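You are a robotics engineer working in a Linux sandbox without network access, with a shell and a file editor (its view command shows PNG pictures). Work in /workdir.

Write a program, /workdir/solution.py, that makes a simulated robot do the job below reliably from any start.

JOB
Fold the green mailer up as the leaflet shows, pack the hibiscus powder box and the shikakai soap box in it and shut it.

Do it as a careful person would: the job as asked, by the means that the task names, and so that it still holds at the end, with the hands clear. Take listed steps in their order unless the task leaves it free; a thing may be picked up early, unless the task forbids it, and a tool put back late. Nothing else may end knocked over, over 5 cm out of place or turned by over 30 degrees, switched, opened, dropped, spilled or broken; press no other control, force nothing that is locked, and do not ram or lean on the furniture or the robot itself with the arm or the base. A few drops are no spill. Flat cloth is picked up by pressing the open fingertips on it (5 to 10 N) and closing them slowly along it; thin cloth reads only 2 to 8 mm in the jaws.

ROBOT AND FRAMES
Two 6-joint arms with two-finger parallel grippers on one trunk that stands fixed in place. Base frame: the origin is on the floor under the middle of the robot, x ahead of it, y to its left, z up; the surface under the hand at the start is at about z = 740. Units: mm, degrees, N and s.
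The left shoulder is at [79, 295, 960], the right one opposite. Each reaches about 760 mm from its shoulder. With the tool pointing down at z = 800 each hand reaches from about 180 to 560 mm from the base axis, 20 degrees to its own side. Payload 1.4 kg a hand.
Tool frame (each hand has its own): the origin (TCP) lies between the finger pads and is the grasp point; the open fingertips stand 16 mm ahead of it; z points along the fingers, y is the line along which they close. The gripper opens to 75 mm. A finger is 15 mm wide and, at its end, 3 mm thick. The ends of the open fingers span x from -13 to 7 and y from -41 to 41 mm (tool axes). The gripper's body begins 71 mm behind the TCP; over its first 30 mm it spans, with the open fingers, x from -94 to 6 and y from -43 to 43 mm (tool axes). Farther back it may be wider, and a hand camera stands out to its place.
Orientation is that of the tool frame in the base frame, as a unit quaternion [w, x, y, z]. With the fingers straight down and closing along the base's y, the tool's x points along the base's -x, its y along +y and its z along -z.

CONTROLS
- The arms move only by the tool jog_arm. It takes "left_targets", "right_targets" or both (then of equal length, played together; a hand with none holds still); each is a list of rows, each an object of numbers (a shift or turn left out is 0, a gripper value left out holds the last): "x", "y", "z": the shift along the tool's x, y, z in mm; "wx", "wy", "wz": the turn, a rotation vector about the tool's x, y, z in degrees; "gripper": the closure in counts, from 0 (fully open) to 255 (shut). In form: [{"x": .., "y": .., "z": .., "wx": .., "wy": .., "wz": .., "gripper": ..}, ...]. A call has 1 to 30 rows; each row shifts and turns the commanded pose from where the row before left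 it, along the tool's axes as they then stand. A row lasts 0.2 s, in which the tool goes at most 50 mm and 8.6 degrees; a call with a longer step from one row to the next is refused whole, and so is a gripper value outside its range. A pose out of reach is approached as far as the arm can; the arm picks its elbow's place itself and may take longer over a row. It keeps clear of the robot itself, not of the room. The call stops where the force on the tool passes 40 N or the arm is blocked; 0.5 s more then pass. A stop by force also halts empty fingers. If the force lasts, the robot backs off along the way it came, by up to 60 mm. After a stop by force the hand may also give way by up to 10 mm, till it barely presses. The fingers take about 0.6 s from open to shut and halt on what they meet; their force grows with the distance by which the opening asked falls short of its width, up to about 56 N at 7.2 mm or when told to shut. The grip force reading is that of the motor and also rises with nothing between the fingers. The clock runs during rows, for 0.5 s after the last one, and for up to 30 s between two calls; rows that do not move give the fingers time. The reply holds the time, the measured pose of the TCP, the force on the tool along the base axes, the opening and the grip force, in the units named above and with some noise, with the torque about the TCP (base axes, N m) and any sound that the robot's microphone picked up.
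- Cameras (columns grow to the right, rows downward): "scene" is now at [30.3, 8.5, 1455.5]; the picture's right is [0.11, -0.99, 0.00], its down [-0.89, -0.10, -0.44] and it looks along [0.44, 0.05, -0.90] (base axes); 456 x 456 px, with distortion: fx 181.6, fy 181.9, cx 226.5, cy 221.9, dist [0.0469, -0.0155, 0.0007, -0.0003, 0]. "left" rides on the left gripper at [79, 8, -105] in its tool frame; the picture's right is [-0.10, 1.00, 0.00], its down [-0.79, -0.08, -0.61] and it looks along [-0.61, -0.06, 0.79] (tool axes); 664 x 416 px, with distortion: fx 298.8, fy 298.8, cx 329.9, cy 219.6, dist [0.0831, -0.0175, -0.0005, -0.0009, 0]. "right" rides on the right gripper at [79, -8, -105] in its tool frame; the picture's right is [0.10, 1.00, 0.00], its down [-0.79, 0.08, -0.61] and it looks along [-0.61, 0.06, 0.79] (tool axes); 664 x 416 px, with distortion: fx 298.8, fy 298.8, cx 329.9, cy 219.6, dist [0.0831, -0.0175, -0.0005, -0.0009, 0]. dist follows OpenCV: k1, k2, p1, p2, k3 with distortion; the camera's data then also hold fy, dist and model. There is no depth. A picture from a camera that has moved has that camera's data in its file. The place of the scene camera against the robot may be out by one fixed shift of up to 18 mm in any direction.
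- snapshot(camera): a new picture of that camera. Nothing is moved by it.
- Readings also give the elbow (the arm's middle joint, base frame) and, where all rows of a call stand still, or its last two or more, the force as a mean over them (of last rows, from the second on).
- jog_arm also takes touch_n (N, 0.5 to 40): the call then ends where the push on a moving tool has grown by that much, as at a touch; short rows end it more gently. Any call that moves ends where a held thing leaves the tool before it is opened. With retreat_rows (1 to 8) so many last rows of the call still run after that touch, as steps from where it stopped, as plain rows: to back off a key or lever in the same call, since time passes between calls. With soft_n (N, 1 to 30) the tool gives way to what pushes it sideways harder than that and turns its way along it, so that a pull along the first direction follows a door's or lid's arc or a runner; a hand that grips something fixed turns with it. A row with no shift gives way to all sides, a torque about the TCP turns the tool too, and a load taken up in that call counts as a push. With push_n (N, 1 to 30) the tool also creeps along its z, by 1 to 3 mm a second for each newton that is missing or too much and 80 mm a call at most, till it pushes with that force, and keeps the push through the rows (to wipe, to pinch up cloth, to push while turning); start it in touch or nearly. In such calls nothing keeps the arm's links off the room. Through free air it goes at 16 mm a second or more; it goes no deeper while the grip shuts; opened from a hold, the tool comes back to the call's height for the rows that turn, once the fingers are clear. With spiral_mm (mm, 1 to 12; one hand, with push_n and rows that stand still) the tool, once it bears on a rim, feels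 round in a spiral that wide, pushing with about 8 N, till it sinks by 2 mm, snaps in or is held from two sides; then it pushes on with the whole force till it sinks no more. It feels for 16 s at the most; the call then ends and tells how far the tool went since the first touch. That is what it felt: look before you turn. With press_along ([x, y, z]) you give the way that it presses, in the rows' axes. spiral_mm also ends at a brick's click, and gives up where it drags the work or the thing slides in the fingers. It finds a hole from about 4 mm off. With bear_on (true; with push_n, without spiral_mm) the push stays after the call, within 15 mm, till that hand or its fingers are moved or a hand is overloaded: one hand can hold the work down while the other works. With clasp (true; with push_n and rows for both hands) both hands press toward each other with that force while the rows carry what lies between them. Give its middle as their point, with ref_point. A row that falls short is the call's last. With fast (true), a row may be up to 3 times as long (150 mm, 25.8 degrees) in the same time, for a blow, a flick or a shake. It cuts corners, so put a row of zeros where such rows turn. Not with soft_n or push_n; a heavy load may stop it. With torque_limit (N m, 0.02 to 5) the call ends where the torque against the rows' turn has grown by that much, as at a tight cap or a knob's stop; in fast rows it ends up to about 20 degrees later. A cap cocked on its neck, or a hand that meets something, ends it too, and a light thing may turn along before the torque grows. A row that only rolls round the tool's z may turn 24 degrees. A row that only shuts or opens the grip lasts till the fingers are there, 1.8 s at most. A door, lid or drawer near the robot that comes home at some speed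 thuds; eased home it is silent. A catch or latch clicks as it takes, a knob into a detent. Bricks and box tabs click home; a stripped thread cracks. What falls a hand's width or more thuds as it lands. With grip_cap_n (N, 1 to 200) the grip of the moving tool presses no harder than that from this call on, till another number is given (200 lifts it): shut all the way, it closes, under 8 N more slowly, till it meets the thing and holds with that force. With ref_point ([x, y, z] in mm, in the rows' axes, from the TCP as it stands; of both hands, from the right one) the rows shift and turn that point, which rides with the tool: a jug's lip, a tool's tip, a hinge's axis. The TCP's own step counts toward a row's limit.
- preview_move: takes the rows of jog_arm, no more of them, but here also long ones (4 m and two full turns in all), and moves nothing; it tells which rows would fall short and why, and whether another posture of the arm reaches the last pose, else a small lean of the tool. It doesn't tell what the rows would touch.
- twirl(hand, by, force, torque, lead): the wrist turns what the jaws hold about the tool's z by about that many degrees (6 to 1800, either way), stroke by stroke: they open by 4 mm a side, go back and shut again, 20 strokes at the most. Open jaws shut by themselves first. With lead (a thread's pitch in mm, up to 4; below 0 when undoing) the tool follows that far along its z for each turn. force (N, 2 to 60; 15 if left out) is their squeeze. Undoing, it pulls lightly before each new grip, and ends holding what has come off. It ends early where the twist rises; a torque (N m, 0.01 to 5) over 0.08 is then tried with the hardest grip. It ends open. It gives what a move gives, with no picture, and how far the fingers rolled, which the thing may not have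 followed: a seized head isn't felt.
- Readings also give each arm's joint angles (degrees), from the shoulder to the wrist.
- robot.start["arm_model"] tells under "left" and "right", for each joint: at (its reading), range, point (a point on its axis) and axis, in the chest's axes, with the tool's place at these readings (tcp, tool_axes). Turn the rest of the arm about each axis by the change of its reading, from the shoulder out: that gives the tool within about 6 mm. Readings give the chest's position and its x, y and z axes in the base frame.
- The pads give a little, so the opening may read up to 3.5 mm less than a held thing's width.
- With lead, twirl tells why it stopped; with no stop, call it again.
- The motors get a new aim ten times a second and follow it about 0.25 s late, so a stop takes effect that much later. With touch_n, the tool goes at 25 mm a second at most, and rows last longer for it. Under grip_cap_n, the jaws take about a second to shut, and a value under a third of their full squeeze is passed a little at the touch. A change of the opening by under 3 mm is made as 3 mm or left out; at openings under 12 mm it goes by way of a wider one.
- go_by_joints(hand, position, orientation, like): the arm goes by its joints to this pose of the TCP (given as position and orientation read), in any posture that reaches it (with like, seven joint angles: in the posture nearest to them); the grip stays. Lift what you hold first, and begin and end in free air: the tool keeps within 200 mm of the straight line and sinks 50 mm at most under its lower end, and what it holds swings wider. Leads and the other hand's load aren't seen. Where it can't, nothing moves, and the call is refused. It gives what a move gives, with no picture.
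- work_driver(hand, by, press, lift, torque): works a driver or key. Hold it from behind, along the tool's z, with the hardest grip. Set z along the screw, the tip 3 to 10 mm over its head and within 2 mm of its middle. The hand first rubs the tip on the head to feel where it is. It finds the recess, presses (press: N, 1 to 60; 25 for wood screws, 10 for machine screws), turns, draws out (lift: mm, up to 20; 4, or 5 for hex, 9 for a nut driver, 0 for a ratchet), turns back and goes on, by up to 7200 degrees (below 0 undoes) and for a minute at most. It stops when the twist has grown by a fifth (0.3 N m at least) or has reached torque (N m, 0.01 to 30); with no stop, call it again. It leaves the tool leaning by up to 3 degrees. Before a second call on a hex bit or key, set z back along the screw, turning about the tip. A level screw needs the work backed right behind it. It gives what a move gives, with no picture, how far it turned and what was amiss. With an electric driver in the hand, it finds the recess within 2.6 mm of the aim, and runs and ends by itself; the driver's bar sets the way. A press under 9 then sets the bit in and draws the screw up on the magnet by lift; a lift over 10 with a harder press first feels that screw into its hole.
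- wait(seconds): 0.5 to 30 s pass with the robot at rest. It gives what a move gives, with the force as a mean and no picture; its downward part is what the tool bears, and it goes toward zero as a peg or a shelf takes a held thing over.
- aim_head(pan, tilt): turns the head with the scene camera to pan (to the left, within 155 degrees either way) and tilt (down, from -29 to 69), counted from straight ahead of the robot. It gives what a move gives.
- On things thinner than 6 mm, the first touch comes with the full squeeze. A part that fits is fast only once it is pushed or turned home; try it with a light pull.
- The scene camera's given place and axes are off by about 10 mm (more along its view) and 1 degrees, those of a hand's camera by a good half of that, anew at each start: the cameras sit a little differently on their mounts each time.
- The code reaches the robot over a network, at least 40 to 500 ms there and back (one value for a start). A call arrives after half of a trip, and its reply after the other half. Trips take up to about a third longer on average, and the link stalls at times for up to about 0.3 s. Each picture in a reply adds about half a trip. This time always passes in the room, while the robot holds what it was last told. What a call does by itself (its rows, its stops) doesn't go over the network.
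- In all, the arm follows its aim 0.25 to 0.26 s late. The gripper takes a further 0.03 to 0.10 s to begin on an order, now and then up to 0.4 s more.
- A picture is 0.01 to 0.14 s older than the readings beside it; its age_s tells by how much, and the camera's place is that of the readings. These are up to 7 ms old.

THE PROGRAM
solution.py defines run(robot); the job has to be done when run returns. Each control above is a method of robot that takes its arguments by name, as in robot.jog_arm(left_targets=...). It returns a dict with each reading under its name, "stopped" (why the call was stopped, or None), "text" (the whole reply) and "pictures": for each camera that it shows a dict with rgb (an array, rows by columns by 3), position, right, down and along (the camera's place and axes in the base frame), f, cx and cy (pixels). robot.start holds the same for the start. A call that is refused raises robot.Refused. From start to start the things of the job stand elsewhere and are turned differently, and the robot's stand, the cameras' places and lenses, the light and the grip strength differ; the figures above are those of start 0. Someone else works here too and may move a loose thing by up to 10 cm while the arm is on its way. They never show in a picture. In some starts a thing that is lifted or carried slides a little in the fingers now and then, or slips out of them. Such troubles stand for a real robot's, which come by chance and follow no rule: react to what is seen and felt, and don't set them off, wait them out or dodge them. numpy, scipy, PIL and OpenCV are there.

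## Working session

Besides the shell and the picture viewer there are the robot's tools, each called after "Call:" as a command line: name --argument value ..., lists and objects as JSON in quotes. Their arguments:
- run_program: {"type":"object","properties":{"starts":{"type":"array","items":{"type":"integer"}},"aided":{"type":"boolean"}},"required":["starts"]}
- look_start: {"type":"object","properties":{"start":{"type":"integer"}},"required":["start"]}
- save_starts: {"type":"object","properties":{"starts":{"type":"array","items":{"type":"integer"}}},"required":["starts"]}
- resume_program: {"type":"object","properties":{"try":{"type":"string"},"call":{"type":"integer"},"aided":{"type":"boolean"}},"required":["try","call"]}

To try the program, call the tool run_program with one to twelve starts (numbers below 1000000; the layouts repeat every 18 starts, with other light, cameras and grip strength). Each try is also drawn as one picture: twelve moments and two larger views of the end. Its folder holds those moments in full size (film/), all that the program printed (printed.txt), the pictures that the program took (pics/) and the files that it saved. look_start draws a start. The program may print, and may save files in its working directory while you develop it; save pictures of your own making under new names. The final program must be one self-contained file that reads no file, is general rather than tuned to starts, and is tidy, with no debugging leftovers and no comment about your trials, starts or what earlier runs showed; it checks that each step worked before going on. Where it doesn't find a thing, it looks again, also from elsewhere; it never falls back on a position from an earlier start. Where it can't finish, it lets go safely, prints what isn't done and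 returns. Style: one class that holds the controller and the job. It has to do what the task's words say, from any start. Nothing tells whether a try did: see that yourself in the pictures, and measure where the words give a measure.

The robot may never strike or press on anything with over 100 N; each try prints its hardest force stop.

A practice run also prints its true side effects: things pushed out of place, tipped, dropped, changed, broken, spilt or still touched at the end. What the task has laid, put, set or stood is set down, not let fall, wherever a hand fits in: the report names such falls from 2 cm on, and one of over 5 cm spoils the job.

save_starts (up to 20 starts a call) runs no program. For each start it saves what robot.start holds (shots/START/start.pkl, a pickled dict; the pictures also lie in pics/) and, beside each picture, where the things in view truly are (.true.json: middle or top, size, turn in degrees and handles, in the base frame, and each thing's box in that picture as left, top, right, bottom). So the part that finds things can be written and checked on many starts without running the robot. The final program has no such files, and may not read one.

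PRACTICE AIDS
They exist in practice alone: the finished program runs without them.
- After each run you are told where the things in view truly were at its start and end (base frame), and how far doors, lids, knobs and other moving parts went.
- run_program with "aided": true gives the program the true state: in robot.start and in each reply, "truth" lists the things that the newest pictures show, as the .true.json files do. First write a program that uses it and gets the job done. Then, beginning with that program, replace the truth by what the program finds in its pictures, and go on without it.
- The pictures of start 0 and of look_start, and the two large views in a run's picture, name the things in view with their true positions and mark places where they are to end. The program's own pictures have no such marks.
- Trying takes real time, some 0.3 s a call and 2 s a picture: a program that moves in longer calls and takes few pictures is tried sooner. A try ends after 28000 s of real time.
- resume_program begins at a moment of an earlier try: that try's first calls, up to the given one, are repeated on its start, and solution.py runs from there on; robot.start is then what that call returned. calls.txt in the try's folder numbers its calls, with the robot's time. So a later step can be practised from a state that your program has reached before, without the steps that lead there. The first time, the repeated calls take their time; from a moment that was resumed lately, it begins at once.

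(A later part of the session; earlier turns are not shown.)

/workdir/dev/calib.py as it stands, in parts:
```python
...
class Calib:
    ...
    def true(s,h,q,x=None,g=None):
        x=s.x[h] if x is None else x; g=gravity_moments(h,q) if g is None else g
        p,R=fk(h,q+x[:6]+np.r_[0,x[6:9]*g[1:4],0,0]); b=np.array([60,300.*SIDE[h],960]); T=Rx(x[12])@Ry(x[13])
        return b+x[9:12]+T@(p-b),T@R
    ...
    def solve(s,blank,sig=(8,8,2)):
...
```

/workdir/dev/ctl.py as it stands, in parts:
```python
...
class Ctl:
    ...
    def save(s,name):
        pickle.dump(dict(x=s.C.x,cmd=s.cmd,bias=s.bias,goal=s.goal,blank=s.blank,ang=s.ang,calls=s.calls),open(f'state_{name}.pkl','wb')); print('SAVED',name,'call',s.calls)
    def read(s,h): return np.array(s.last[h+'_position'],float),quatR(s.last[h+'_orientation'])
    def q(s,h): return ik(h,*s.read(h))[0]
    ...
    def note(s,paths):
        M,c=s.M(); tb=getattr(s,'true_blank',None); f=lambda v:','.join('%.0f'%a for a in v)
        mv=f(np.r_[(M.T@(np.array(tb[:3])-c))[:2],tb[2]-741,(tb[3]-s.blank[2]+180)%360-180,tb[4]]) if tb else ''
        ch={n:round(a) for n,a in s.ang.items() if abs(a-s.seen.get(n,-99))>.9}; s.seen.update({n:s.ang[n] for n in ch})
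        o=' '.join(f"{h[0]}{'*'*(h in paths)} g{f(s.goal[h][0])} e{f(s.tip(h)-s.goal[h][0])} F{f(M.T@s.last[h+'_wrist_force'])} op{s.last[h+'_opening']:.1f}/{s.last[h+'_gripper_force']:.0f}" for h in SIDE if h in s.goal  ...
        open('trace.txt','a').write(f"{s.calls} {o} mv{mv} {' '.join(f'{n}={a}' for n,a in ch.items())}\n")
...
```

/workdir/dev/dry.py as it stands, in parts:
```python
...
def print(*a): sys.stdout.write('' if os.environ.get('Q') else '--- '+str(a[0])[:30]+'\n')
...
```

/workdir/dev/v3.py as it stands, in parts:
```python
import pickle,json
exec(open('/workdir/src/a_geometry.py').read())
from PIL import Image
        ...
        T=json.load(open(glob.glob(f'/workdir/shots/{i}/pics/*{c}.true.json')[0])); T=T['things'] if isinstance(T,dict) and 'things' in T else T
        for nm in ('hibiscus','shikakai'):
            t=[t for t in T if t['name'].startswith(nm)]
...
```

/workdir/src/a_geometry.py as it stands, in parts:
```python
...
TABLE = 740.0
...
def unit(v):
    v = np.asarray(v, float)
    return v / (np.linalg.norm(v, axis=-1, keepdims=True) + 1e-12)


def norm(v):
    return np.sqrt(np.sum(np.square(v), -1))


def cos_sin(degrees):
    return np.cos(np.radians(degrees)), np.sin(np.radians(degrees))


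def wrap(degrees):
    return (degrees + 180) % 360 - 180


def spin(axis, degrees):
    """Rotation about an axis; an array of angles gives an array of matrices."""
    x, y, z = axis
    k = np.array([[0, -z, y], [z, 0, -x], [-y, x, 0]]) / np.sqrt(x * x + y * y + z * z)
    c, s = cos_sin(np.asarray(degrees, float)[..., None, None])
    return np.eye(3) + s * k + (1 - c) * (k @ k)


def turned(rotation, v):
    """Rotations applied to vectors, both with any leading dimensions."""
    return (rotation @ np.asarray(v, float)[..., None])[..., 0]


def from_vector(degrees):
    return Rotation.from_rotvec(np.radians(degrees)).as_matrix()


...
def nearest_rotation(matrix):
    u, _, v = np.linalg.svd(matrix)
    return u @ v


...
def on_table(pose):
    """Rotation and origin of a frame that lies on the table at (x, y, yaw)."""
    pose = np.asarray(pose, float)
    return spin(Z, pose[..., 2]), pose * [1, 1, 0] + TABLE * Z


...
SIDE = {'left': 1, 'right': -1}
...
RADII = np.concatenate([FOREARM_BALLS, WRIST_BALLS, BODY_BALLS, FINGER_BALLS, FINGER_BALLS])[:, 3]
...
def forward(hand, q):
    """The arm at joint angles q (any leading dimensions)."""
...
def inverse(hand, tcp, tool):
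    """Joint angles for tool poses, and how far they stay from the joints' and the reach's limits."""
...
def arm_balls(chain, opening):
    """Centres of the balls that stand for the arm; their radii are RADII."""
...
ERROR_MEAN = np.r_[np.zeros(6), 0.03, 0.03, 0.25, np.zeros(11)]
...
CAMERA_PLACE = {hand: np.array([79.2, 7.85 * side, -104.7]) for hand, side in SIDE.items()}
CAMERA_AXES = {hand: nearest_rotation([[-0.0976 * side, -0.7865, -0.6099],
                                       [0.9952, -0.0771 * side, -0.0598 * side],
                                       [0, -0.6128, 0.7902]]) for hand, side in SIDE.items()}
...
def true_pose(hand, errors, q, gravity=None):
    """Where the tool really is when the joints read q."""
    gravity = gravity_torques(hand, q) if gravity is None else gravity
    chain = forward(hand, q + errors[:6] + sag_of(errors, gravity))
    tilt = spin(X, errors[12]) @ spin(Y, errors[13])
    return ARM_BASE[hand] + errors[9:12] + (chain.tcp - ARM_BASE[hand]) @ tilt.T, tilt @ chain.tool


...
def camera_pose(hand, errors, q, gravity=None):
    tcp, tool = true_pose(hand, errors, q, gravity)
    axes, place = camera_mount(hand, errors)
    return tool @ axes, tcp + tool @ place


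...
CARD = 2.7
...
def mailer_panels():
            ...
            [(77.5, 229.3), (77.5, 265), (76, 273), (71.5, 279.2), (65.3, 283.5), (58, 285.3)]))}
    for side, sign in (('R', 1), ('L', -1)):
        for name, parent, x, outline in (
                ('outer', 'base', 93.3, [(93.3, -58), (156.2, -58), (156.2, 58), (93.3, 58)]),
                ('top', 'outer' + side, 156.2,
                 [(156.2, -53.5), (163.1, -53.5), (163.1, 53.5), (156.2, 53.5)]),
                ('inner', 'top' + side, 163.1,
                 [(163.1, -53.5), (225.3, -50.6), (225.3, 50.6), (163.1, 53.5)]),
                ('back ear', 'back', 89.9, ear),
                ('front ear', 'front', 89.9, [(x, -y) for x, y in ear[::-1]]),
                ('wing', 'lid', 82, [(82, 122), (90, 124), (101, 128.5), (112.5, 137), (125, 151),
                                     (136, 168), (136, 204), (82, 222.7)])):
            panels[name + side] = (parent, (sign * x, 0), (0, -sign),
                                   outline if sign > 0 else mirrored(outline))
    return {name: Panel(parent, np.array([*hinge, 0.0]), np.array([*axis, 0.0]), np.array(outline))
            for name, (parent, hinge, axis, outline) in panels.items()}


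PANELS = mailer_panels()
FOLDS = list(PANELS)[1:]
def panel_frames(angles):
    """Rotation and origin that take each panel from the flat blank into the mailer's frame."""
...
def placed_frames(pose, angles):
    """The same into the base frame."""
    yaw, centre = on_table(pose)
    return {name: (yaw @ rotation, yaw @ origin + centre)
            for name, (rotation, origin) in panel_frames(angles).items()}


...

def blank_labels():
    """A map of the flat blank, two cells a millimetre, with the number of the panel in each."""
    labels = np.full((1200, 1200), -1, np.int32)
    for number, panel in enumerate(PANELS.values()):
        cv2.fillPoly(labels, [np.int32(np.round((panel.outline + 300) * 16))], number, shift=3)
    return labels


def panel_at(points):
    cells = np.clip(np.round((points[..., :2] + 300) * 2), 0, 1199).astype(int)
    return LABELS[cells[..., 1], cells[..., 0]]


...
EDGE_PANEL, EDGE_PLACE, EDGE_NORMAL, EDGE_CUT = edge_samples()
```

View /workdir/pics/a.png

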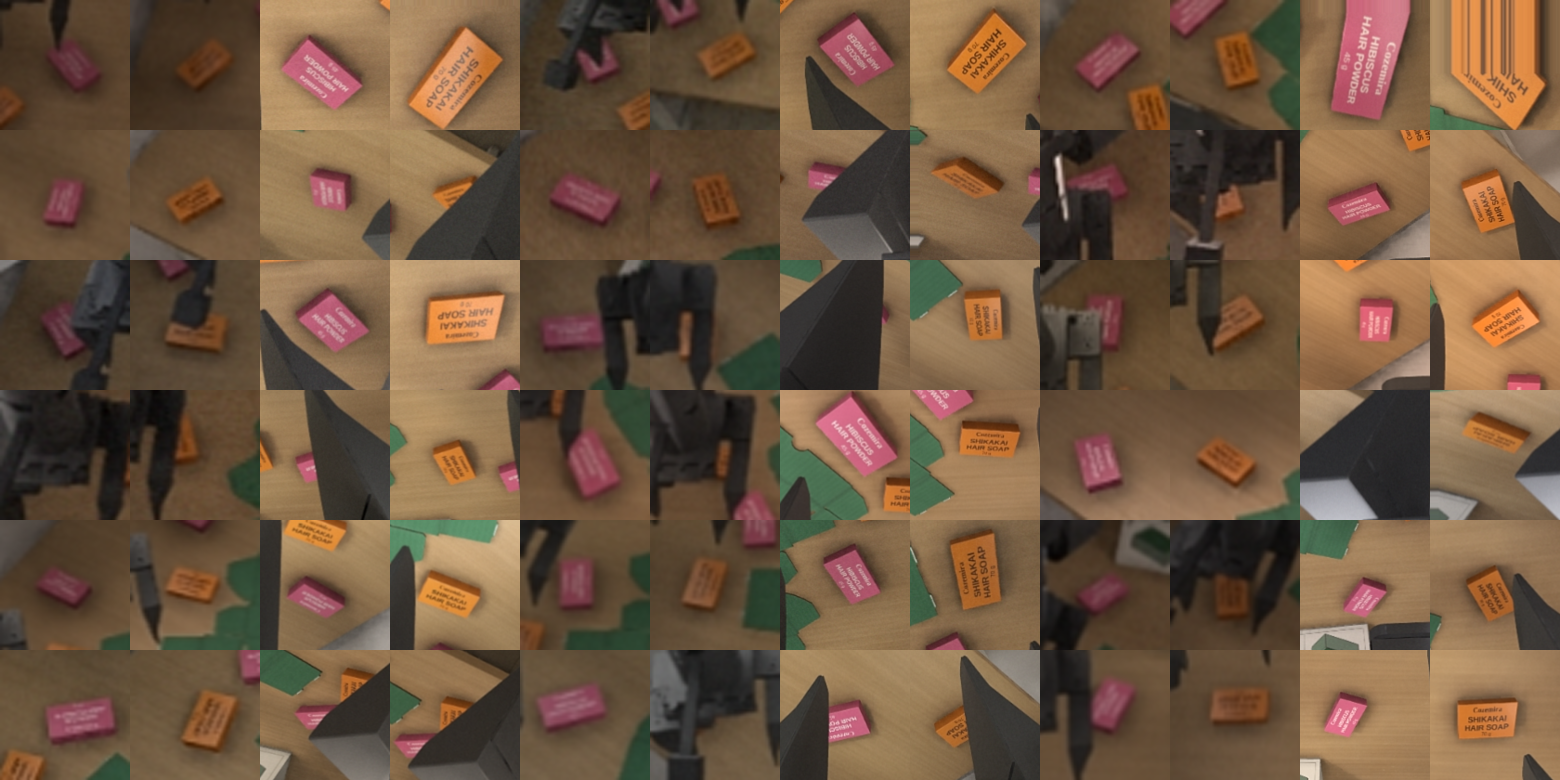

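```bash
cd /workdir/src; cat > b_vision.py <<'E'


# ----------------------------------------------------------------------------------- vision

# A picture without distortion. red and yellow are log(R/G) and log(G/B) less those of the table's
# wood, which makes them independent of light and colour cast; hidden marks the robot's own parts.
View = namedtuple('View', 'axes place focal centre red yellow hidden')
Edges = namedtuple('Edges', 'panel point normal pixel expected')
GREEN_BELOW = -0.42
BOXES = {'hibiscus powder box': np.array([90, 52, 19.0]), 'shikakai soap box': np.array([78, 48, 19.0])}


def make_view(picture, axes, place, arms):
    """arms: the ball centres of each arm as it stood when the picture was taken."""
    focal, centre = np.array([picture['f'], picture['fy']]), np.array([picture['cx'], picture['cy']])
    matrix = np.array([[focal[0], 0, centre[0]], [0, focal[1], centre[1]], [0, 0, 1]])
    height, width = picture['rgb'].shape[:2]
    maps = cv2.initUndistortRectifyMap(matrix, np.array(picture['dist'], float), None, matrix,
                                       (width, height), cv2.CV_32FC1)
    image = cv2.remap(picture['rgb'], *maps, cv2.INTER_CUBIC, borderMode=cv2.BORDER_REPLICATE)
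    image = cv2.GaussianBlur(image.astype(np.float32), (0, 0), 0.6) + 4
    red, yellow = np.log(image[..., 0] / image[..., 1]), np.log(image[..., 1] / image[..., 2])
    wood = np.array([0.23, 0.35])
    for width_of_cluster in (0.12, 0.06):
        near = (abs(red - wood[0]) < width_of_cluster) & (abs(yellow - wood[1]) < width_of_cluster)
        if near.sum() > 1000:
            wood = np.array([np.median(red[near]), np.median(yellow[near])])
    hidden = np.uint8((maps[0] < 1) | (maps[0] > width - 2) | (maps[1] < 1) | (maps[1] > height - 2))
    view = View(axes, place, focal, centre, red - float(wood[0]), yellow - float(wood[1]), hidden)
    for balls in arms:
        draw_arm(view, balls)
    return view


def draw_arm(view, balls):
    """Marks what an arm hides: its parts are the hulls of runs of its balls."""
    depth = (balls - view.place) @ view.axes[:, 2]
    ring = np.stack(cos_sin(np.arange(0, 360, 30)), -1)
    rims = project(view, balls)[:, None] + ring * (view.focal[0] * (RADII + 1.5) / np.maximum(depth, 1))[:, None, None]
    for first, last in ((0, 6), (6, 10), (10, 16), (16, 19), (19, 23), (24, 37), (37, 50)):
        ahead = rims[first:last][depth[first:last] > RADII[first:last] + 15]
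        if len(ahead):
            cv2.fillConvexPoly(view.hidden, cv2.convexHull(np.int32(ahead.reshape(-1, 2))), 1)


def project(view, points):
    local = (points - view.place) @ view.axes
    return local[..., :2] / np.maximum(local[..., 2:], 1) * view.focal + view.centre


def sight_lines(view, pixels):
    flat = (pixels - view.centre) / view.focal
    return np.concatenate([flat, np.ones_like(flat[..., :1])], -1) @ view.axes.T


def at_pixels(image, pixels, outside):
    """The nearest pixels' values."""
    u, v = np.moveaxis(np.round(pixels).astype(int), -1, 0)
    inside = (u >= 0) & (u < image.shape[1]) & (v >= 0) & (v < image.shape[0])
    return np.where(inside, image[v * inside, u * inside], outside)


def is_green(view):
    return (view.red < GREEN_BELOW) & (view.yellow > -0.2)


def is_wood(view):
    return (abs(view.red) < 0.08) & (abs(view.yellow) < 0.11)


def is_box(view, name):
    pink = view.yellow < -0.3
    return (view.red > 0.075) & (pink if name.startswith('hibiscus') else view.yellow > -0.08)


def first_panel(origin, directions, frames):
    """Number of the first panel that each line of sight meets, or -1."""
    nearest, number = np.full(directions.shape[:-1], np.inf), np.full(directions.shape[:-1], -1)
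    for index, (rotation, shift) in enumerate(frames.values()):
        start, along = (origin - shift) @ rotation, directions @ rotation
        reach = (np.sign(start[2]) * CARD / 2 - start[2]) / (along[..., 2] + 1e-9)
        hit = (reach > 0) & (reach < nearest) & (panel_at(start + reach[..., None] * along) == index)
        nearest, number = np.where(hit, reach, nearest), np.where(hit, index, number)
    return number


def stacked(frames, numbers):
    rotations, origins = zip(*frames.values())
    return np.array(rotations)[numbers], np.array(origins)[numbers]


def search_pose(views, pose, angles, reach, turn):
    """The pose near a guess at which the mailer covers most green and least wood."""
    frames = panel_frames(angles)
    rotations, origins = stacked(frames, EDGE_PANEL[::5])
    points = turned(rotations, (EDGE_PLACE - 5 * EDGE_NORMAL)[::5]) + origins
    scores = [(1.0 * is_green(view) - 0.7 * is_wood(view)) * (view.hidden == 0) for view in views]
    for step in (20, 7, 2.5):
        shifts = np.arange(-(reach // step), reach // step + 1) * step
        turns = np.arange(-(turn * 2.5 // step), turn * 2.5 // step + 1) * step / 2.5
        poses = pose + np.stack(np.meshgrid(shifts, shifts, turns), -1).reshape(-1, 3)
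        total = np.zeros(len(poses))
        for view, score in zip(views, scores):
            blur = 0.3 * step * view.focal[0] / norm(view.place - on_table(pose)[1])
            score = cv2.GaussianBlur(score, (0, 0), max(blur, 0.5))
            for part in np.array_split(np.arange(len(poses)), len(poses) // 2000 + 1):
                yaw, centre = on_table(poses[part])
                pixels = project(view, points @ np.swapaxes(yaw, 1, 2) + centre[:, None])
                total[part] += at_pixels(score, pixels, 0).sum(1)
        pose, reach, turn = poses[np.argmax(total)], 1.3 * step, 0.52 * step
    return pose


def find_edges(view, frames, reach, chosen=slice(None)):
    """Looks for the mailer's edges within reach (pixels) of where the frames put them.

    Against the room an edge is a step from green; against more card only a cut edge shows, as a
    brown line. Gives those found, and how many were expected and how many of them lie on wood.
    """
    panel, place, outward = EDGE_PANEL[chosen], EDGE_PLACE[chosen], EDGE_NORMAL[chosen]
    rotations, origins = stacked(frames, panel)
    middle, outward, face = turned(rotations, place) + origins, turned(rotations, outward), rotations[..., 2]
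    facing = ((view.place - middle) * face).sum(-1)
    rim = middle + face * np.sign(facing)[:, None] * CARD / 2
    pixel = project(view, rim)
    normal = unit(project(view, rim + np.cross(outward, face)) - pixel) @ [[0, -1], [1, 0]]
    normal *= np.sign(((project(view, rim + outward) - pixel) * normal).sum(-1))[:, None]
    cut_width = ((project(view, 2 * middle - rim) - pixel) * normal).sum(-1)
    probes = pixel + normal * np.array([-2.5 + 0 * facing, np.maximum(cut_width, 0) + 3])[..., None]
    inside, outside = first_panel(view.place, sight_lines(view, probes), frames)
    line = (outside >= 0) & EDGE_CUT[chosen] & (cut_width > 0.7)
    usable = ((inside == panel) & ((outside < 0) | line) & ((rim - view.place) @ view.axes[:, 2] > 60)
              & (at_pixels(view.hidden, probes, 1).sum(0) == 0))
    panel, place, pixel, normal, line, cut_width, facing, inner = (
        a[usable] for a in (panel, place, pixel, normal, line, cut_width, facing, probes[0]))
    pixel = pixel + normal * (line * cut_width / 2)[:, None]
    offsets = np.arange(-reach - 4, reach + 4.1, 0.5)
    path = pixel[:, None] + normal[:, None] * offsets[:, None]
    red = map_coordinates(view.red, [path[..., 1], path[..., 0]], order=1, mode='nearest')
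    before, here, after = red[:, 2:-14], red[:, 8:-8], red[:, 14:-2]
    step = (np.minimum(after, -0.1) - before) * (before < GREEN_BELOW - 0.06) * (after > GREEN_BELOW + 0.06)
    ridge = (here - np.maximum(red[:, :-16], red[:, 16:])) * (red[:, :-16] < GREEN_BELOW)
    sharp = red[:, 10:-6] - red[:, 6:-10]
    strength = np.where(line[:, None], ridge, np.where(step > 0.2, sharp, 0))
    best = np.argmax(strength * (1 - 0.4 * abs(offsets[8:-8]) / reach), 1)
    rows = np.arange(len(best))
    window = red[rows[:, None], best[:, None] + np.arange(4, 13)]
    low, high = window.min(1, keepdims=True), window.max(1, keepdims=True)
    level = (window - low) / (high - low + 1e-6)
    fine = np.where(line, (level**2 @ np.arange(-2, 2.1, 0.5)) / ((level**2).sum(1) + 1e-6),
                    0.5 * (4.5 - level.sum(1)))
    found = pixel + normal * (offsets[best + 8] + fine)[:, None]
    seen = (strength[rows, best] > 0.09) & (at_pixels(view.hidden, found + 3 * normal, 1) == 0)
    point = place + Z * (~line * np.sign(facing) * CARD / 2)[:, None]
    on_wood = np.sum(at_pixels(view.red, inner, -1) > -0.1)
    return Edges(panel[seen], point[seen], normal[seen], found[seen], (len(seen), on_wood))


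def edge_errors(view, frames, edges):
    rotations, origins = stacked(frames, edges.panel)
    return ((project(view, turned(rotations, edges.point) + origins) - edges.pixel) * edges.normal).sum(-1)


def nudged(view, error):
    """The view with its camera shifted and turned a little."""
    return view._replace(place=view.place + error[:3], axes=from_vector(error[3:]) @ view.axes)


def carried_by(name):
    """A panel and all that hang on it."""
    names = [name]
    for other in FOLDS:
        if PANELS[other].parent in names:
            names.append(other)
    return names


def scan_fold(views, pose, angles, name, candidates):
    """The angle of one fold that explains the pictures best; it is kept unless clearly beaten."""
    chosen = np.isin(EDGE_PANEL, [list(PANELS).index(n) for n in carried_by(name)])
    candidates = np.r_[angles[name], candidates]
    scores = np.zeros(len(candidates))
    for i, angle in enumerate(candidates):
        frames = placed_frames(pose, {**angles, name: angle})
        for view in views:
            edges = find_edges(view, frames, 3, chosen)
            expected, on_wood = edges.expected
            support = np.exp(-np.square(edge_errors(view, frames, edges) / 2.5)).sum()
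            scores[i] += support - 0.3 * expected - 0.7 * on_wood
    return candidates[np.argmax(scores - 0.08 * abs(candidates - angles[name]))]


def fit_mailer(views, doubts, pose, angles, spreads, reaches=(9, 5, 3, 2)):
    """Fits pose and folds to the edges in several views.

    doubts: how far each camera may be off (mm, degrees); spreads: how far each free fold may be.
    Gives pose, angles, the edges of each view, and the share of the expected edges that was found.
    """
    free = list(spreads)
    scale = np.r_[15, 15, 6, list(spreads.values()), np.repeat(doubts, 3)]
    first_view = 3 + len(free)

    def state(x):
        x = x * scale
        folds = {**angles, **{name: angles[name] + change for name, change in zip(free, x[3:])}}
        return pose + x[:3], folds, [nudged(v, e) for v, e in zip(views, x[first_view:].reshape(-1, 6))]

    def errors(x):
        where, folds, cameras = state(x)
        frames = placed_frames(where, folds)
        return np.concatenate([edge_errors(v, frames, e) for v, e in zip(cameras, edges)])

    x = np.zeros(len(scale))
    for reach in reaches:
        where, folds, cameras = state(x)
        edges = [find_edges(view, placed_frames(where, folds), reach) for view in cameras]
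        error = errors(x)
        slope = np.stack([(errors(x + 0.02 * e) - error) / 0.02 for e in np.eye(len(x))], -1)
        change = np.zeros(len(x))
        for tolerance in np.geomspace(reach, max(0.7, reach / 4), 5):
            weight = 0.7 / (1 + np.square((error + slope @ change) / tolerance))**2
            weight /= max(1, tolerance**2)
            change = -np.linalg.solve(slope.T @ (slope * weight[:, None]) + np.eye(len(x)),
                                      slope.T @ (weight * error) + x)
        x = x + change
    where, folds, cameras = state(x)
    frames = placed_frames(where, folds)
    close = [abs(edge_errors(view, frames, e)) < 1.5 for view, e in zip(cameras, edges)]
    edges = [Edges(*(a[keep] for a in e[:4]), e.expected) for e, keep in zip(edges, close)]
    share = sum(len(e.panel) for e in edges) / (sum(e.expected[0] for e in edges) + 10)
    return where, folds, edges, share


FINGER_END = np.array([5.5, 38.6, 16.0])


def find_fingertips(view, hand):
    """The open fingertips that a hand's camera sees against the green card: (tool point, pixel)."""
    camera, tips = view._replace(axes=CAMERA_AXES[hand], place=CAMERA_PLACE[hand]), []
    for side in (1, -1):
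        end, root = project(camera, np.array([FINGER_END, [-8, 43, -30]]) * [1, side, 1])
        corner = np.int32(end) - [70, 45]
        red = cv2.resize(view.red[corner[1]:corner[1] + 150, corner[0]:corner[0] + 140], None, fx=4, fy=4)
        u, v = np.clip(np.int32(root - corner) * 4, 25, [534, 574])
        grey = np.median(red[v - 24:v + 25, u - 24:u + 25])
        finger = np.uint8((red > (grey - 0.64) / 2) & (red < grey / 2))
        finger = cv2.morphologyEx(finger, cv2.MORPH_OPEN, cv2.getStructuringElement(cv2.MORPH_ELLIPSE, (15, 15)))
        labels = cv2.connectedComponents(finger)[1]
        cells = np.argwhere(labels == labels[v, u])[:, ::-1]
        along = unit(end - root)
        height = cells @ along
        top = cells[height > height.max() - 8].mean(0)
        top += along * (height.max() - top @ along)
        around = np.int32(top + 28 * np.array([along @ spin(Z, a)[:2, :2] for a in range(-90, 91, 15)]))
        if (labels[v, u] and 110 < np.sum(height > height.max() - 60) / 16 < 260
                and np.all(at_pixels(red, around, 0) < GREEN_BELOW - 0.08)):
            tips.append((FINGER_END * [1, side, 1], (top - 1.5) / 4 + corner))
    return tips


def box_corners(name, pose):
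    yaw, centre = on_table(pose)
    signs = np.array([(x, y, z) for x in (-0.5, 0.5) for y in (-0.5, 0.5) for z in (0, 1)])
    return (signs * BOXES[name]) @ yaw.T + centre


def find_box(view, name, allowed):
    """A box's pose from the hull of its colour, and the hull's misfit in mm; None if not in sight.

    allowed tells of points on the table whether the box can be there.
    """
    mask = cv2.morphologyEx(np.uint8(is_box(view, name)), cv2.MORPH_CLOSE, np.ones((3, 3)))
    mask = cv2.morphologyEx(mask, cv2.MORPH_OPEN, np.ones((2, 2)) if view.focal[0] < 250 else np.ones((3, 3)))
    directions = np.stack(cos_sin(np.arange(0, 360, 6)))
    fits = []
    for contour in cv2.findContours(mask, cv2.RETR_EXTERNAL, cv2.CHAIN_APPROX_NONE)[0]:
        pixels = contour[:, 0].astype(float)
        ray = sight_lines(view, pixels.mean(0))
        depth = (TABLE + 10 - view.place[2]) / min(ray[2], -0.05)
        middle, size = view.place + depth * ray, depth / view.focal[0]
        if not 1500 < cv2.contourArea(cv2.convexHull(contour)) * size**2 < 16000 or not allowed(middle):
            continue
        extent = (pixels @ directions).max(0)

        def misfit(x):
            return ((project(view, box_corners(name, x[:3])) @ directions).max(0) + x[3] - extent) * size

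        fit = min((least_squares(misfit, np.r_[middle[:2], yaw, 0], loss='soft_l1', max_nfev=15,
                                 bounds=([-np.inf] * 3 + [-1.5], [np.inf] * 3 + [0.7]))
                   for yaw in (0, 60, 120)), key=lambda result: result.cost)
        fits.append((np.sqrt(np.mean(fit.fun**2)), *fit.x[:3]))
    return (np.array(min(fits)[1:]), min(fits)[0]) if fits else None
E
cd /workdir; cat > dev/vt.py <<'E'
"""vision test helpers on old logs"""
import pickle,time,glob,json,sys
for f in ('a_geometry','b_vision'): exec(open(f'/workdir/src/{f}.py').read())
from PIL import Image
np.set_printoptions(precision=1,suppress=True,linewidth=220)
def qR(q): return Rotation.from_quat([q[1],q[2],q[3],q[0]]).as_matrix()
def readq(r,h): return inverse(h,np.array(r[h+'_position'],float),qR(r[h+'_orientation']))[0]
def view_of(p,cam,r,x=None):
    x=x or {h:ERROR_MEAN for h in SIDE}; arms=[]
    for h in SIDE:
        q=readq(r,h); c=forward(h,q); t,R=true_pose(h,x[h],q); arms.append(arm_balls(c._replace(tcp=t,tool=R),r[h+'_opening']))
    if cam=='scene': return make_view(p,nearest_rotation(np.array([p['right'],p['down'],p['along']]).T),np.array(p['position'],float),arms)
    return make_view(p,*camera_pose(cam,x[cam],readq(r,cam)),arms)
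def overlay(view,pose,angles,edges=None,sc=1):
    im=np.dstack([np.clip(200+view.red*250,0,255)]*3).astype('u1'); im[view.hidden>0,2]=255; im=cv2.resize(im,None,fx=sc,fy=sc)
    for n,(R,o) in placed_frames(pose,angles).items():
        cv2.polylines(im,[np.int32(((project(view,PANELS[n].outline@R[:,:2].T+o)+.5)*sc-.5)*8)],True,(0,170,0),1,cv2.LINE_AA,3)
    if edges is not None:
        for u in edges.pixel: cv2.circle(im,tuple(np.int32((u+.5)*sc)),1,(255,0,0),-1)
    return im
def mont(ims,cols):
    h=max(i.shape[0] for i in ims); w=max(i.shape[1] for i in ims); out=np.zeros((h*-(-len(ims)//cols),w*cols,3),'u1')
    for k,i in enumerate(ims): out[k//cols*h:k//cols*h+i.shape[0],k%cols*w:k%cols*w+i.shape[1]]=i
    Image.fromarray(out).save('/workdir/pics/a.png')
def newang(a): return {**{n:0. for n in FOLDS},**{k.replace('bear','back ear').replace('fear','front ear'):float(v) for k,v in a.items()}}
E
cat > dev/v4.py <<'E'
exec(open('/workdir/dev/vt.py').read())
flat={n:0. for n in FOLDS}
for i in (0,1,2,3,5,8,11,15):
    L=pickle.load(open(f'/workdir/runs/076_start{i}/log.pkl','rb')); v=view_of(L[1]['pictures']['scene'],'scene',L[0]); T={t['name']:t for t in L[1]['truth']}
    m=T['green mailer']; tr=np.array([*m['centre'][:2],m['yaw']]); t=time.time()
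    p=search_pose([v],np.array([390,-120,0.]),flat,200,180); t1=time.time()-t
    p2,_,e,sh=fit_mailer([v],[(.1,.01)],p,flat,{},(3,2,2)); d=p2-tr; d[2]=wrap(d[2]); o=''
    for n in BOXES:
        b=find_box(v,n,lambda p:True); db=b[0]-[*T[n]['centre'][:2],T[n]['yaw']]; db[2]=(db[2]+90)%180-90; o+=f' {db} {b[1]:.1f}'
    print(i,'%.1fs'%t1,p-tr,d,'%.2f'%sh,len(e[0].panel),o)
for i in range(18):
    s=pickle.load(open(f'/workdir/shots/{i}/start.pkl','rb')); v=view_of(s['pictures']['scene'],'scene',s); T=json.load(open(glob.glob(f'/workdir/shots/{i}/pics/*scene.true.json')[0])); T=T['things'] if isinstance(T,dict) else T
    m=[t for t in T if t['name']=='green mailer'][0]; p=search_pose([v],np.array([390,-120,0.]),flat,200,180); d=p-[*m['centre'][:2],m['yaw']]; d[2]=wrap(d[2]); print(d,end='')
E
python3 dev/v4.py
```

```text
0 0.3s [  6.5 -14.    0.2] [  5.7 -11.9  -0.2] 0.90 288  [ -3.  -19.5   1.5] 1.9 [ -2.7 -23.3  -0.8] 2.1
1 0.3s [ 23.  -23.    0.8] [ 22.7 -22.1   0.4] 0.93 297  [ 12.6 -19.4  -0.2] 2.3 [ 12.9 -21.7  -1.3] 2.6
2 0.3s [ 3.  -3.  -0.2] [ 2.2 -3.6 -0.2] 0.87 279  [ 0.5 -9.3  0.7] 1.9 [-1.2 -7.4  0.2] 1.6
3 0.3s [ 30.5 -70.5 122. ] [ 23.7 -77.2 120.6] 0.20 65  [-22.6  -3.1  -1.4] 2.1 [-17.4  -6.4  -2.5] 1.9
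5 0.3s [-1.  17.5 -1.2] [-1.8 17.4 -0.8] 0.81 257  [ 2.1 13.3 -2.5] 1.5 [ 2.1 19.1 -0.7] 1.6
8 0.3s [ 46.5 -49.  251.8] [  46.1  -42.1 -108.3] 0.16 49  [-1.7  0.  -3.7] 1.7 [-1.4  0.2 -5.3] 1.6
11 0.3s [ -88.5  -29.5 -122.4] [ -96.6  -32.9 -123.8] 0.13 36  [-18.2   3.9   0.3] 2.1 [-16.9   7.8   0.5] 1.6
15 0.4s [-15.5 -22.    0.8] [-14.7 -20.    0.4] 0.73 235  [-17.  -23.7  -0.5] 1.9 [-17.4 -24.5  -0.5] 1.5
[  8.  -15.5  -0.8][ 27.5 -18.5  -0.2][ 5.  -3.  -0.2][-10.    1.  177.4][-83.5  36.  126.4][ 1.  17.5 -1.2][-89. -55. -87.][-19.5  18.5   1. ][  49.   -47.  -105.2][20.5 24.   0. ][-10.5  -8.    0. ][-86.5  53.  129. ][ 7.  -4.5 -0.2][-4.  15.5  0. ][-20.5  -7.   -0.8][  46.5  -54.5 -123.2][  45.5  -53.5 -100.2][ 12.5 -10.   -1. ]
```

```bash
cd /workdir; python3 - <<'E'
import re
p='/workdir/src/b_vision.py'; s=open(p).read()
s=s.replace("""    frames = panel_frames(angles)
    rotations, origins = stacked(frames, EDGE_PANEL[::5])
    points = turned(rotations, (EDGE_PLACE - 5 * EDGE_NORMAL)[::5]) + origins
""","""    points = face_points(angles)
""")
s=s.replace('''def stacked(frames, numbers):
    rotations, origins = zip(*frames.values())
    return np.array(rotations)[numbers], np.array(origins)[numbers]


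''','')
open(p,'w').write(s)
p='/workdir/src/a_geometry.py'; s=open(p).read()
s=s.replace('''def blank_labels():''','''def stacked(frames, numbers):
    """The frames of the panels with these numbers, as two arrays."""
    rotations, origins = zip(*frames.values())
    return np.array(rotations)[numbers], np.array(origins)[numbers]


def face_points(angles):
    """Points spread evenly over the card, in the mailer's frame."""
    grid = np.mgrid[-221:222:17, -114:283:17, 0:1].reshape(3, -1).T
    grid = grid[panel_at(grid) >= 0]
    rotations, origins = stacked(panel_frames(angles), panel_at(grid))
    return turned(rotations, grid) + origins


def blank_labels():''')
open(p,'w').write(s)
E
python3 dev/v4.py | cut -c1-420
cat > dev/v5.py <<'E'
exec(open('/workdir/dev/vt.py').read())
ims=[]; rng=np.random.default_rng(0)
for run in ('057','065','069','071','073','074','075'):
    for k,e in enumerate(pickle.load(open(f'/workdir/runs/{run}_start13/log.pkl','rb'))):
        tb=e['true_blank']; ang=newang(e['ang']); yaw=tb[3]
        b=np.array(e['blank']); v=view_of(e['pic'],e['cam'],e['read'],e['x'])
        p,a,E,sh=fit_mailer([v],[(15,.6) if e['cam']=='scene' else (1,.2)],b,ang,{n:5 for n in FOLDS})
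        bad={n:(round(ang[n]),round(a[n])) for n in FOLDS if abs(a[n]-ang[n])>4}
        if e['cam']!='scene': print(run,k,e['cam'],p-b,'%.2f'%sh,len(E[0].panel),bad); ims.append(overlay(v,p,a,E[0]))
mont([cv2.resize(i,None,fx=.72,fy=.72,interpolation=cv2.INTER_AREA) for i in ims[:16]],4)
E
python3 dev/v5.py
```

```text
0 0.6s [  6.5 -14.    0.2] [  5.7 -11.9  -0.2] 0.90 288  [ -3.  -19.5   1.5] 1.9 [ -2.7 -23.3  -0.8] 2.1
1 0.6s [ 28.  -23.   -0.2] [ 22.9 -22.1   0.4] 0.93 297  [ 12.6 -19.4  -0.2] 2.3 [ 12.9 -21.7  -1.3] 2.6
2 0.6s [ 5.5 -5.  -0.2] [ 2.3 -3.6 -0.2] 0.87 279  [ 0.5 -9.3  0.7] 1.9 [-1.2 -7.4  0.2] 1.6
3 0.6s [-5.  14.  -0.8] [-5.6 14.3 -1.5] 0.48 153  [-22.6  -3.1  -1.4] 2.1 [-17.4  -6.4  -2.5] 1.9
5 0.6s [ 1.  15.5 -1.2] [-1.7 17.3 -0.8] 0.80 255  [ 2.1 13.3 -2.5] 1.5 [ 2.1 19.1 -0.7] 1.6
8 0.6s [-4.   6.5  0. ] [-4.6  5.2 -0.1] 0.66 197  [-1.7  0.  -3.7] 1.7 [-1.4  0.2 -5.3] 1.6
11 0.6s [-13.5   6.   -0.8] [-13.8   7.8  -1.4] 0.58 147  [-18.2   3.9   0.3] 2.1 [-16.9   7.8   0.5] 1.6
15 0.5s [-15.5 -21.5   0.8] [-14.7 -20.    0.4] 0.73 235  [-17.  -23.7  -0.5] 1.9 [-17.4 -24.5  -0.5] 1.5
[  7.  -14.5  -0.8][ 25.  -18.5  -0.2][ 5.5 -2.5 -0.2][-3. 14.  0.][-12.5  -4.    0. ][ 3.5 18.  -0.2][-12.   -8.5  -1. ][-19.5  18.5   0. ][-4.   4.   0.2][25. 22.  2.][-10.5 -10.5   0. ][-9.  10.5 -1. ][ 7.  -3.  -0.2][-1.5 12.5  0. ][-20.  -7.   1.][-18.  -19.5  -0.2][15.5 18.5  2.2][ 15.  -12.5  -1. ]
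065 1 right [ 2.1 -0.4 -0.6] 0.87 158 {}
065 2 right [ 3.4 -0.6 -0.8] 0.91 223 {}
065 5 left [-0.2  1.4  0.5] 0.85 150 {}
065 6 left [-0.9  0.8  0.5] 0.88 212 {}
069 1 right [ 2.5 -1.  -0.7] 0.72 148 {}
069 2 left [ 0.5 -6.3  1. ] 0.58 55 {}
069 3 left [-0.7  5.6 -0.2] 0.54 46 {}
069 6 left [-3.1  3.6  0.3] 0.87 168 {}
071 0 left [-1.8  3.  -0.2] 0.73 32 {}
071 2 left [-1.5  1.1  0.3] 0.62 125 {}
071 3 right [-1.3  8.6 -1.4] 0.54 46 {}
071 4 right [-0.6 -1.3 -0.7] 0.66 47 {'outerL': (90, 97)}
073 0 left [-1.6 -1.9  0.7] 0.77 142 {}
073 1 left [-0.5 -2.5  0.6] 0.71 153 {}
073 4 right [ 5.2  2.5 -1.4] 0.52 75 {}
073 5 right [ 2.2  2.5 -0.5] 0.55 48 {}
073 8 left [ 2.  -1.1  1.9] 0.48 71 {}
073 9 left [ 0.2 -0.7  0.5] 0.53 56 {}
073 10 left [ 2.6 -2.2 -0.2] 0.46 78 {}
073 11 left [ 0.9  2.3 -0.3] 0.81 44 {}
074 1 right [ 5.8  5.1 -1.2] 0.50 71 {}
074 2 right [ 1.3  2.6 -0.1] 0.70 46 {}
074 5 left [ 2.8 -3.3 -0.4] 0.64 82 {}
074 6 left [ 0.1 -0.4  0.3] 0.57 62 {}
074 7 left [ 4.3 -2.7 -0.4] 0.54 96 {'wingR': (92, 87)}
075 0 left [4.7 2.4 3.2] 0.27 40 {}
```

View /workdir/pics/a.png

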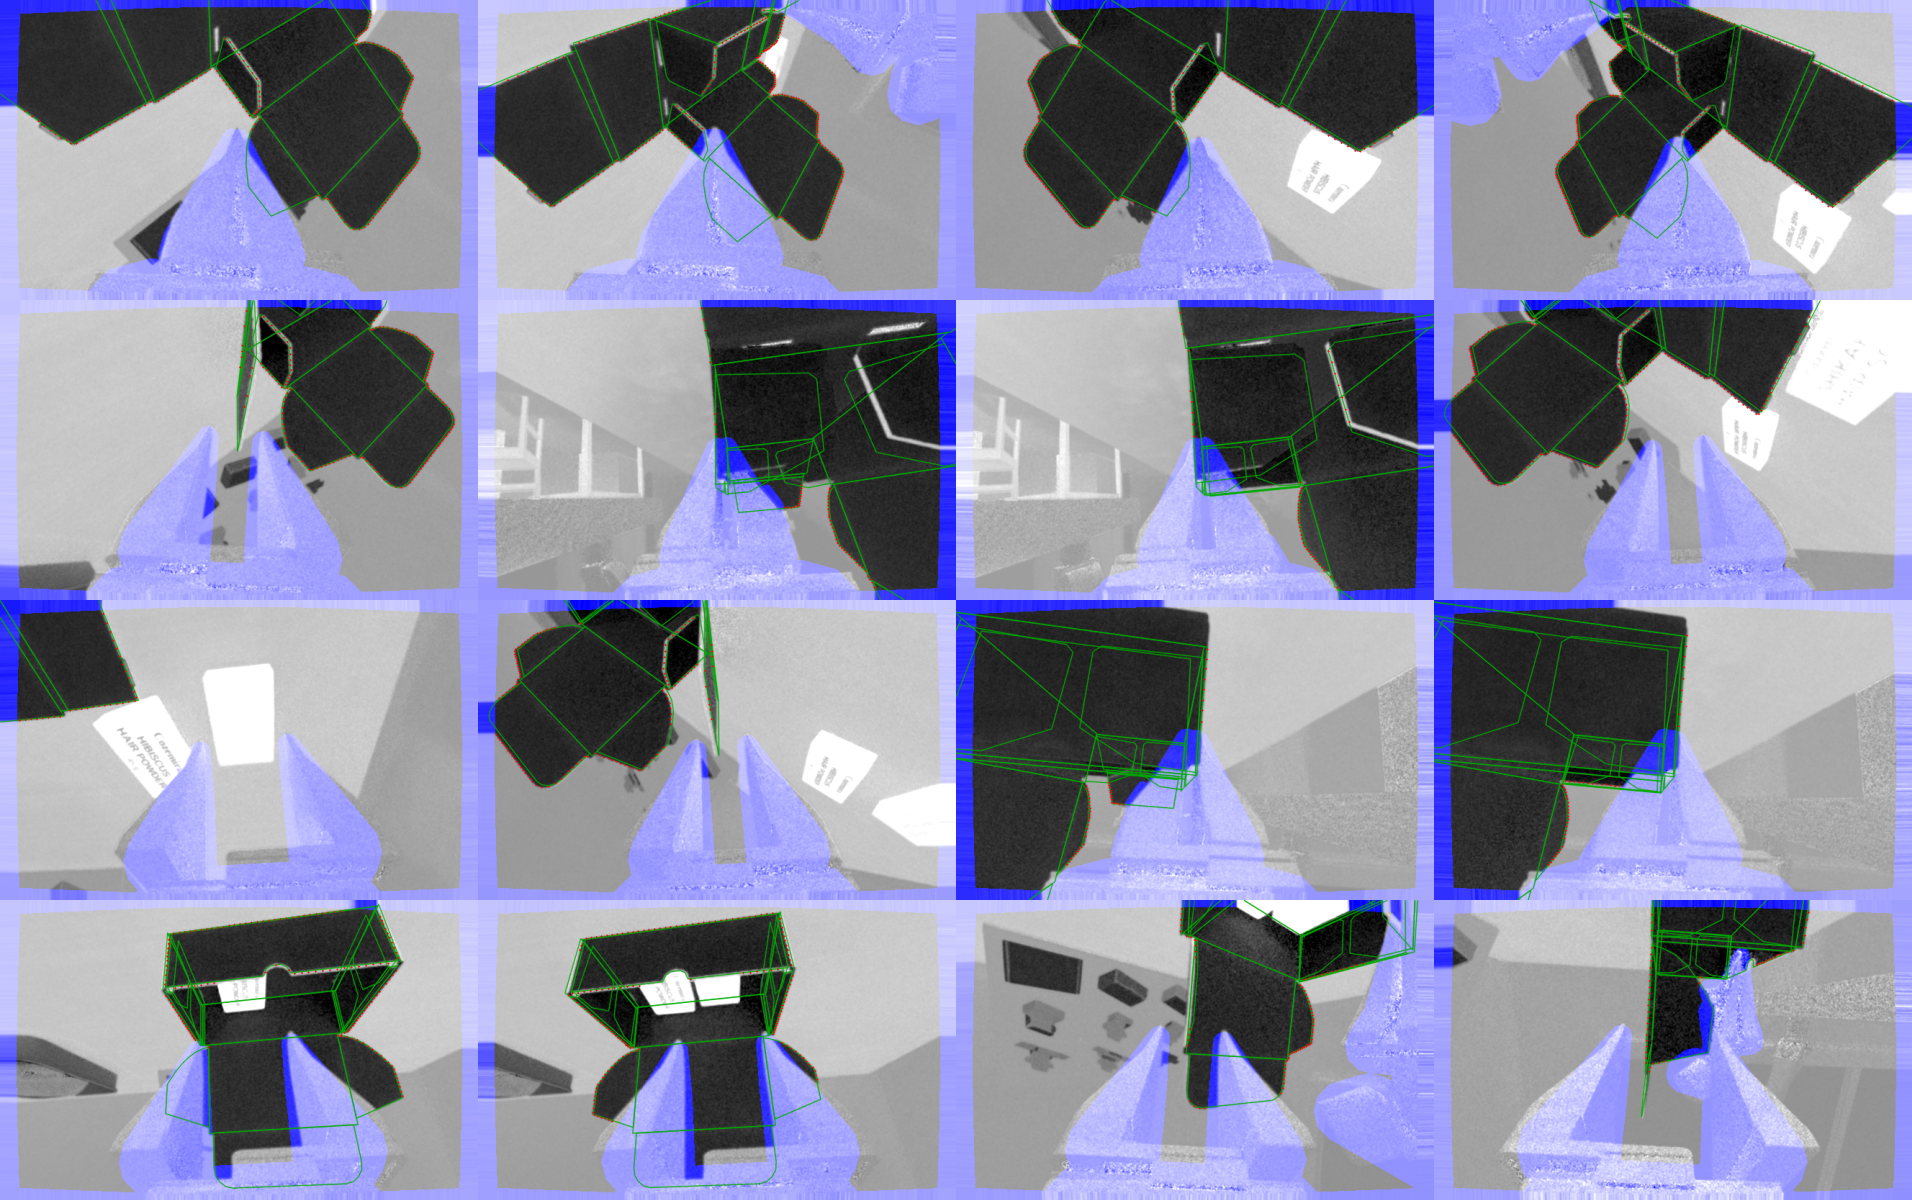

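```bash
cd /workdir; cat dev/e30.py; tail -12 runs/055_start13/printed.txt | cut -c1-330; grep -h "left the tool" runs/074*/printed.txt | cut -c1-300 | head -2; tail -22 runs/056_start13/trace.txt | cut -c1-150 | head -14
```

```text
def run(robot):
    s=Ctl(robot,('033_start13','nominal')); h='right'; N=('front',)
    place(s,(400,-130,-15),tol=35); s.save('placed')
    pry(s,h,N,(22,-56.5),-Y,63,(15,26),-X,dwell=30); s.guess(front=13); assert s.ang['front']>6
    s.save('pried'); s.mark()
    Q=fold_front(s,h,s.ang['front'],-X,LEAN,x0=22)
    s.move(h,Q(86,0),Q(86),grip_cap_n=200); carry(s,h,(400,-80,-55),2); s.move(h,Q(86,30),Q(86),Q(86)); leave(s,h); s.snap('scene'); s.sync(); print(A(s,'front','fearR'),s.blank)
    Q=pinch_front(s,h,(400,-20,-90),s.ang['front'])
    carry(s,h,(400,-20,-90),2); s.move(h,Q(40,30),Q(40),Q(40),Q(90)); s.home(h); s.snap('scene'); s.sync(); print(A(s,'front','fearR'),s.blank); s.save('front')
LEAN=20
right [194.   0.   0.] [  0.5 130.    0. ] want [444.7 -29.5 -72.4] got [438.8 -31.6 -72.7]
left [-116.   88.    0.] [  18.1 -199.2    0. ] want [ 346.8 -107.   -43. ] got [357.9 -90.4 -43.1]
right [116. -88.   0.] [94.9 88.8  0. ] want [ 431.4 -105.3  -24.9] got [ 420.  -108.3  -26.2]
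left [-105.  186.    0.] [-52.8 -60.1   0. ] want [ 396.9 -128.9  -14.4] got [ 393.8 -131.1  -14.9]
SAVED placed call 76
('front',) [0 g0 o66.8,-2.4 i-5.7,0.1] [0 g10 o64.8,-2.3 i-4.2,0.0] [16 g7 o62.2,14.7 i-4.8,0.4] [27 g7 o56.3,25.8 i-3.8,0.3] [11 g0 o42.1,17.5 i2.0,0.6] rest [10.8]
SAVED pried call 86
front held front=125 fearR=0 fearL=0 (389.0, -122.0, 741.0, -15.0, 0)
front=74 fearR=0 [394.9 -71.1 -54.5]
front=74 fearR=0 [399.4 -20.2 -89.6]
SAVED front call 118
   >> 538 stopped in row 1 (left hand): the held thing left the tool; the commanded pose is now the 
93 r* g22,-95,18 e1,-2,-4 F1,1,1 op30.2/0 mv-2,6,7,-0,2 
94 r* g22,-97,20 e4,0,3 F1,-0,2 op2.5/54 mv-5,4,2,-0,2 front=22 back=2
95 r* g22,-79,40 e2,-2,-1 F1,-1,5 op2.5/54 mv-7,2,0,-0,0 front=58 back=0
96 r* g22,-49,45 e2,-0,0 F-1,-3,7 op2.5/54 mv-7,2,0,-0,0 front=99
97 r* g22,-29,36 e2,2,-1 F-1,-3,7 op2.5/54 mv-7,2,0,-0,0 front=127
98 r* g22,-20,27 e1,3,1 F-2,-7,10 op2.7/54 mv-7,4,1,-1,0 fearR=-6 fearL=-6 front=141
100 r* g22,-60,46 e4,1,1 F1,2,1 op2.5/53 mv-7,2,1,1,0 fearR=-1 fearL=-1 front=87
101 r* g22,-60,46 e4,1,1 F1,1,1 op2.5/54 mv-7,2,1,1,0 
102 r* g22,-60,48 e1,2,-0 F1,-3,0 op2.5/54 mv-9,1,2,0,1 front=86
103 r* g22,-60,46 e1,2,1 F0,-1,1 op2.5/54 mv-9,1,1,0,1 
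104 r* g22,-60,46 e1,1,-0 F0,-1,1 op29.4/0 mv-9,1,1,0,0 
105 r* g22,-60,136 e2,-1,-4 F-0,1,-2 op29.4/0 mv-9,1,1,0,0 
106  mv-9,1,1,0,0 
108 r* g22,-65,111 e2,1,2 F-0,-1,1 op34.4/0 mv0,-0,1,-0,0 
```

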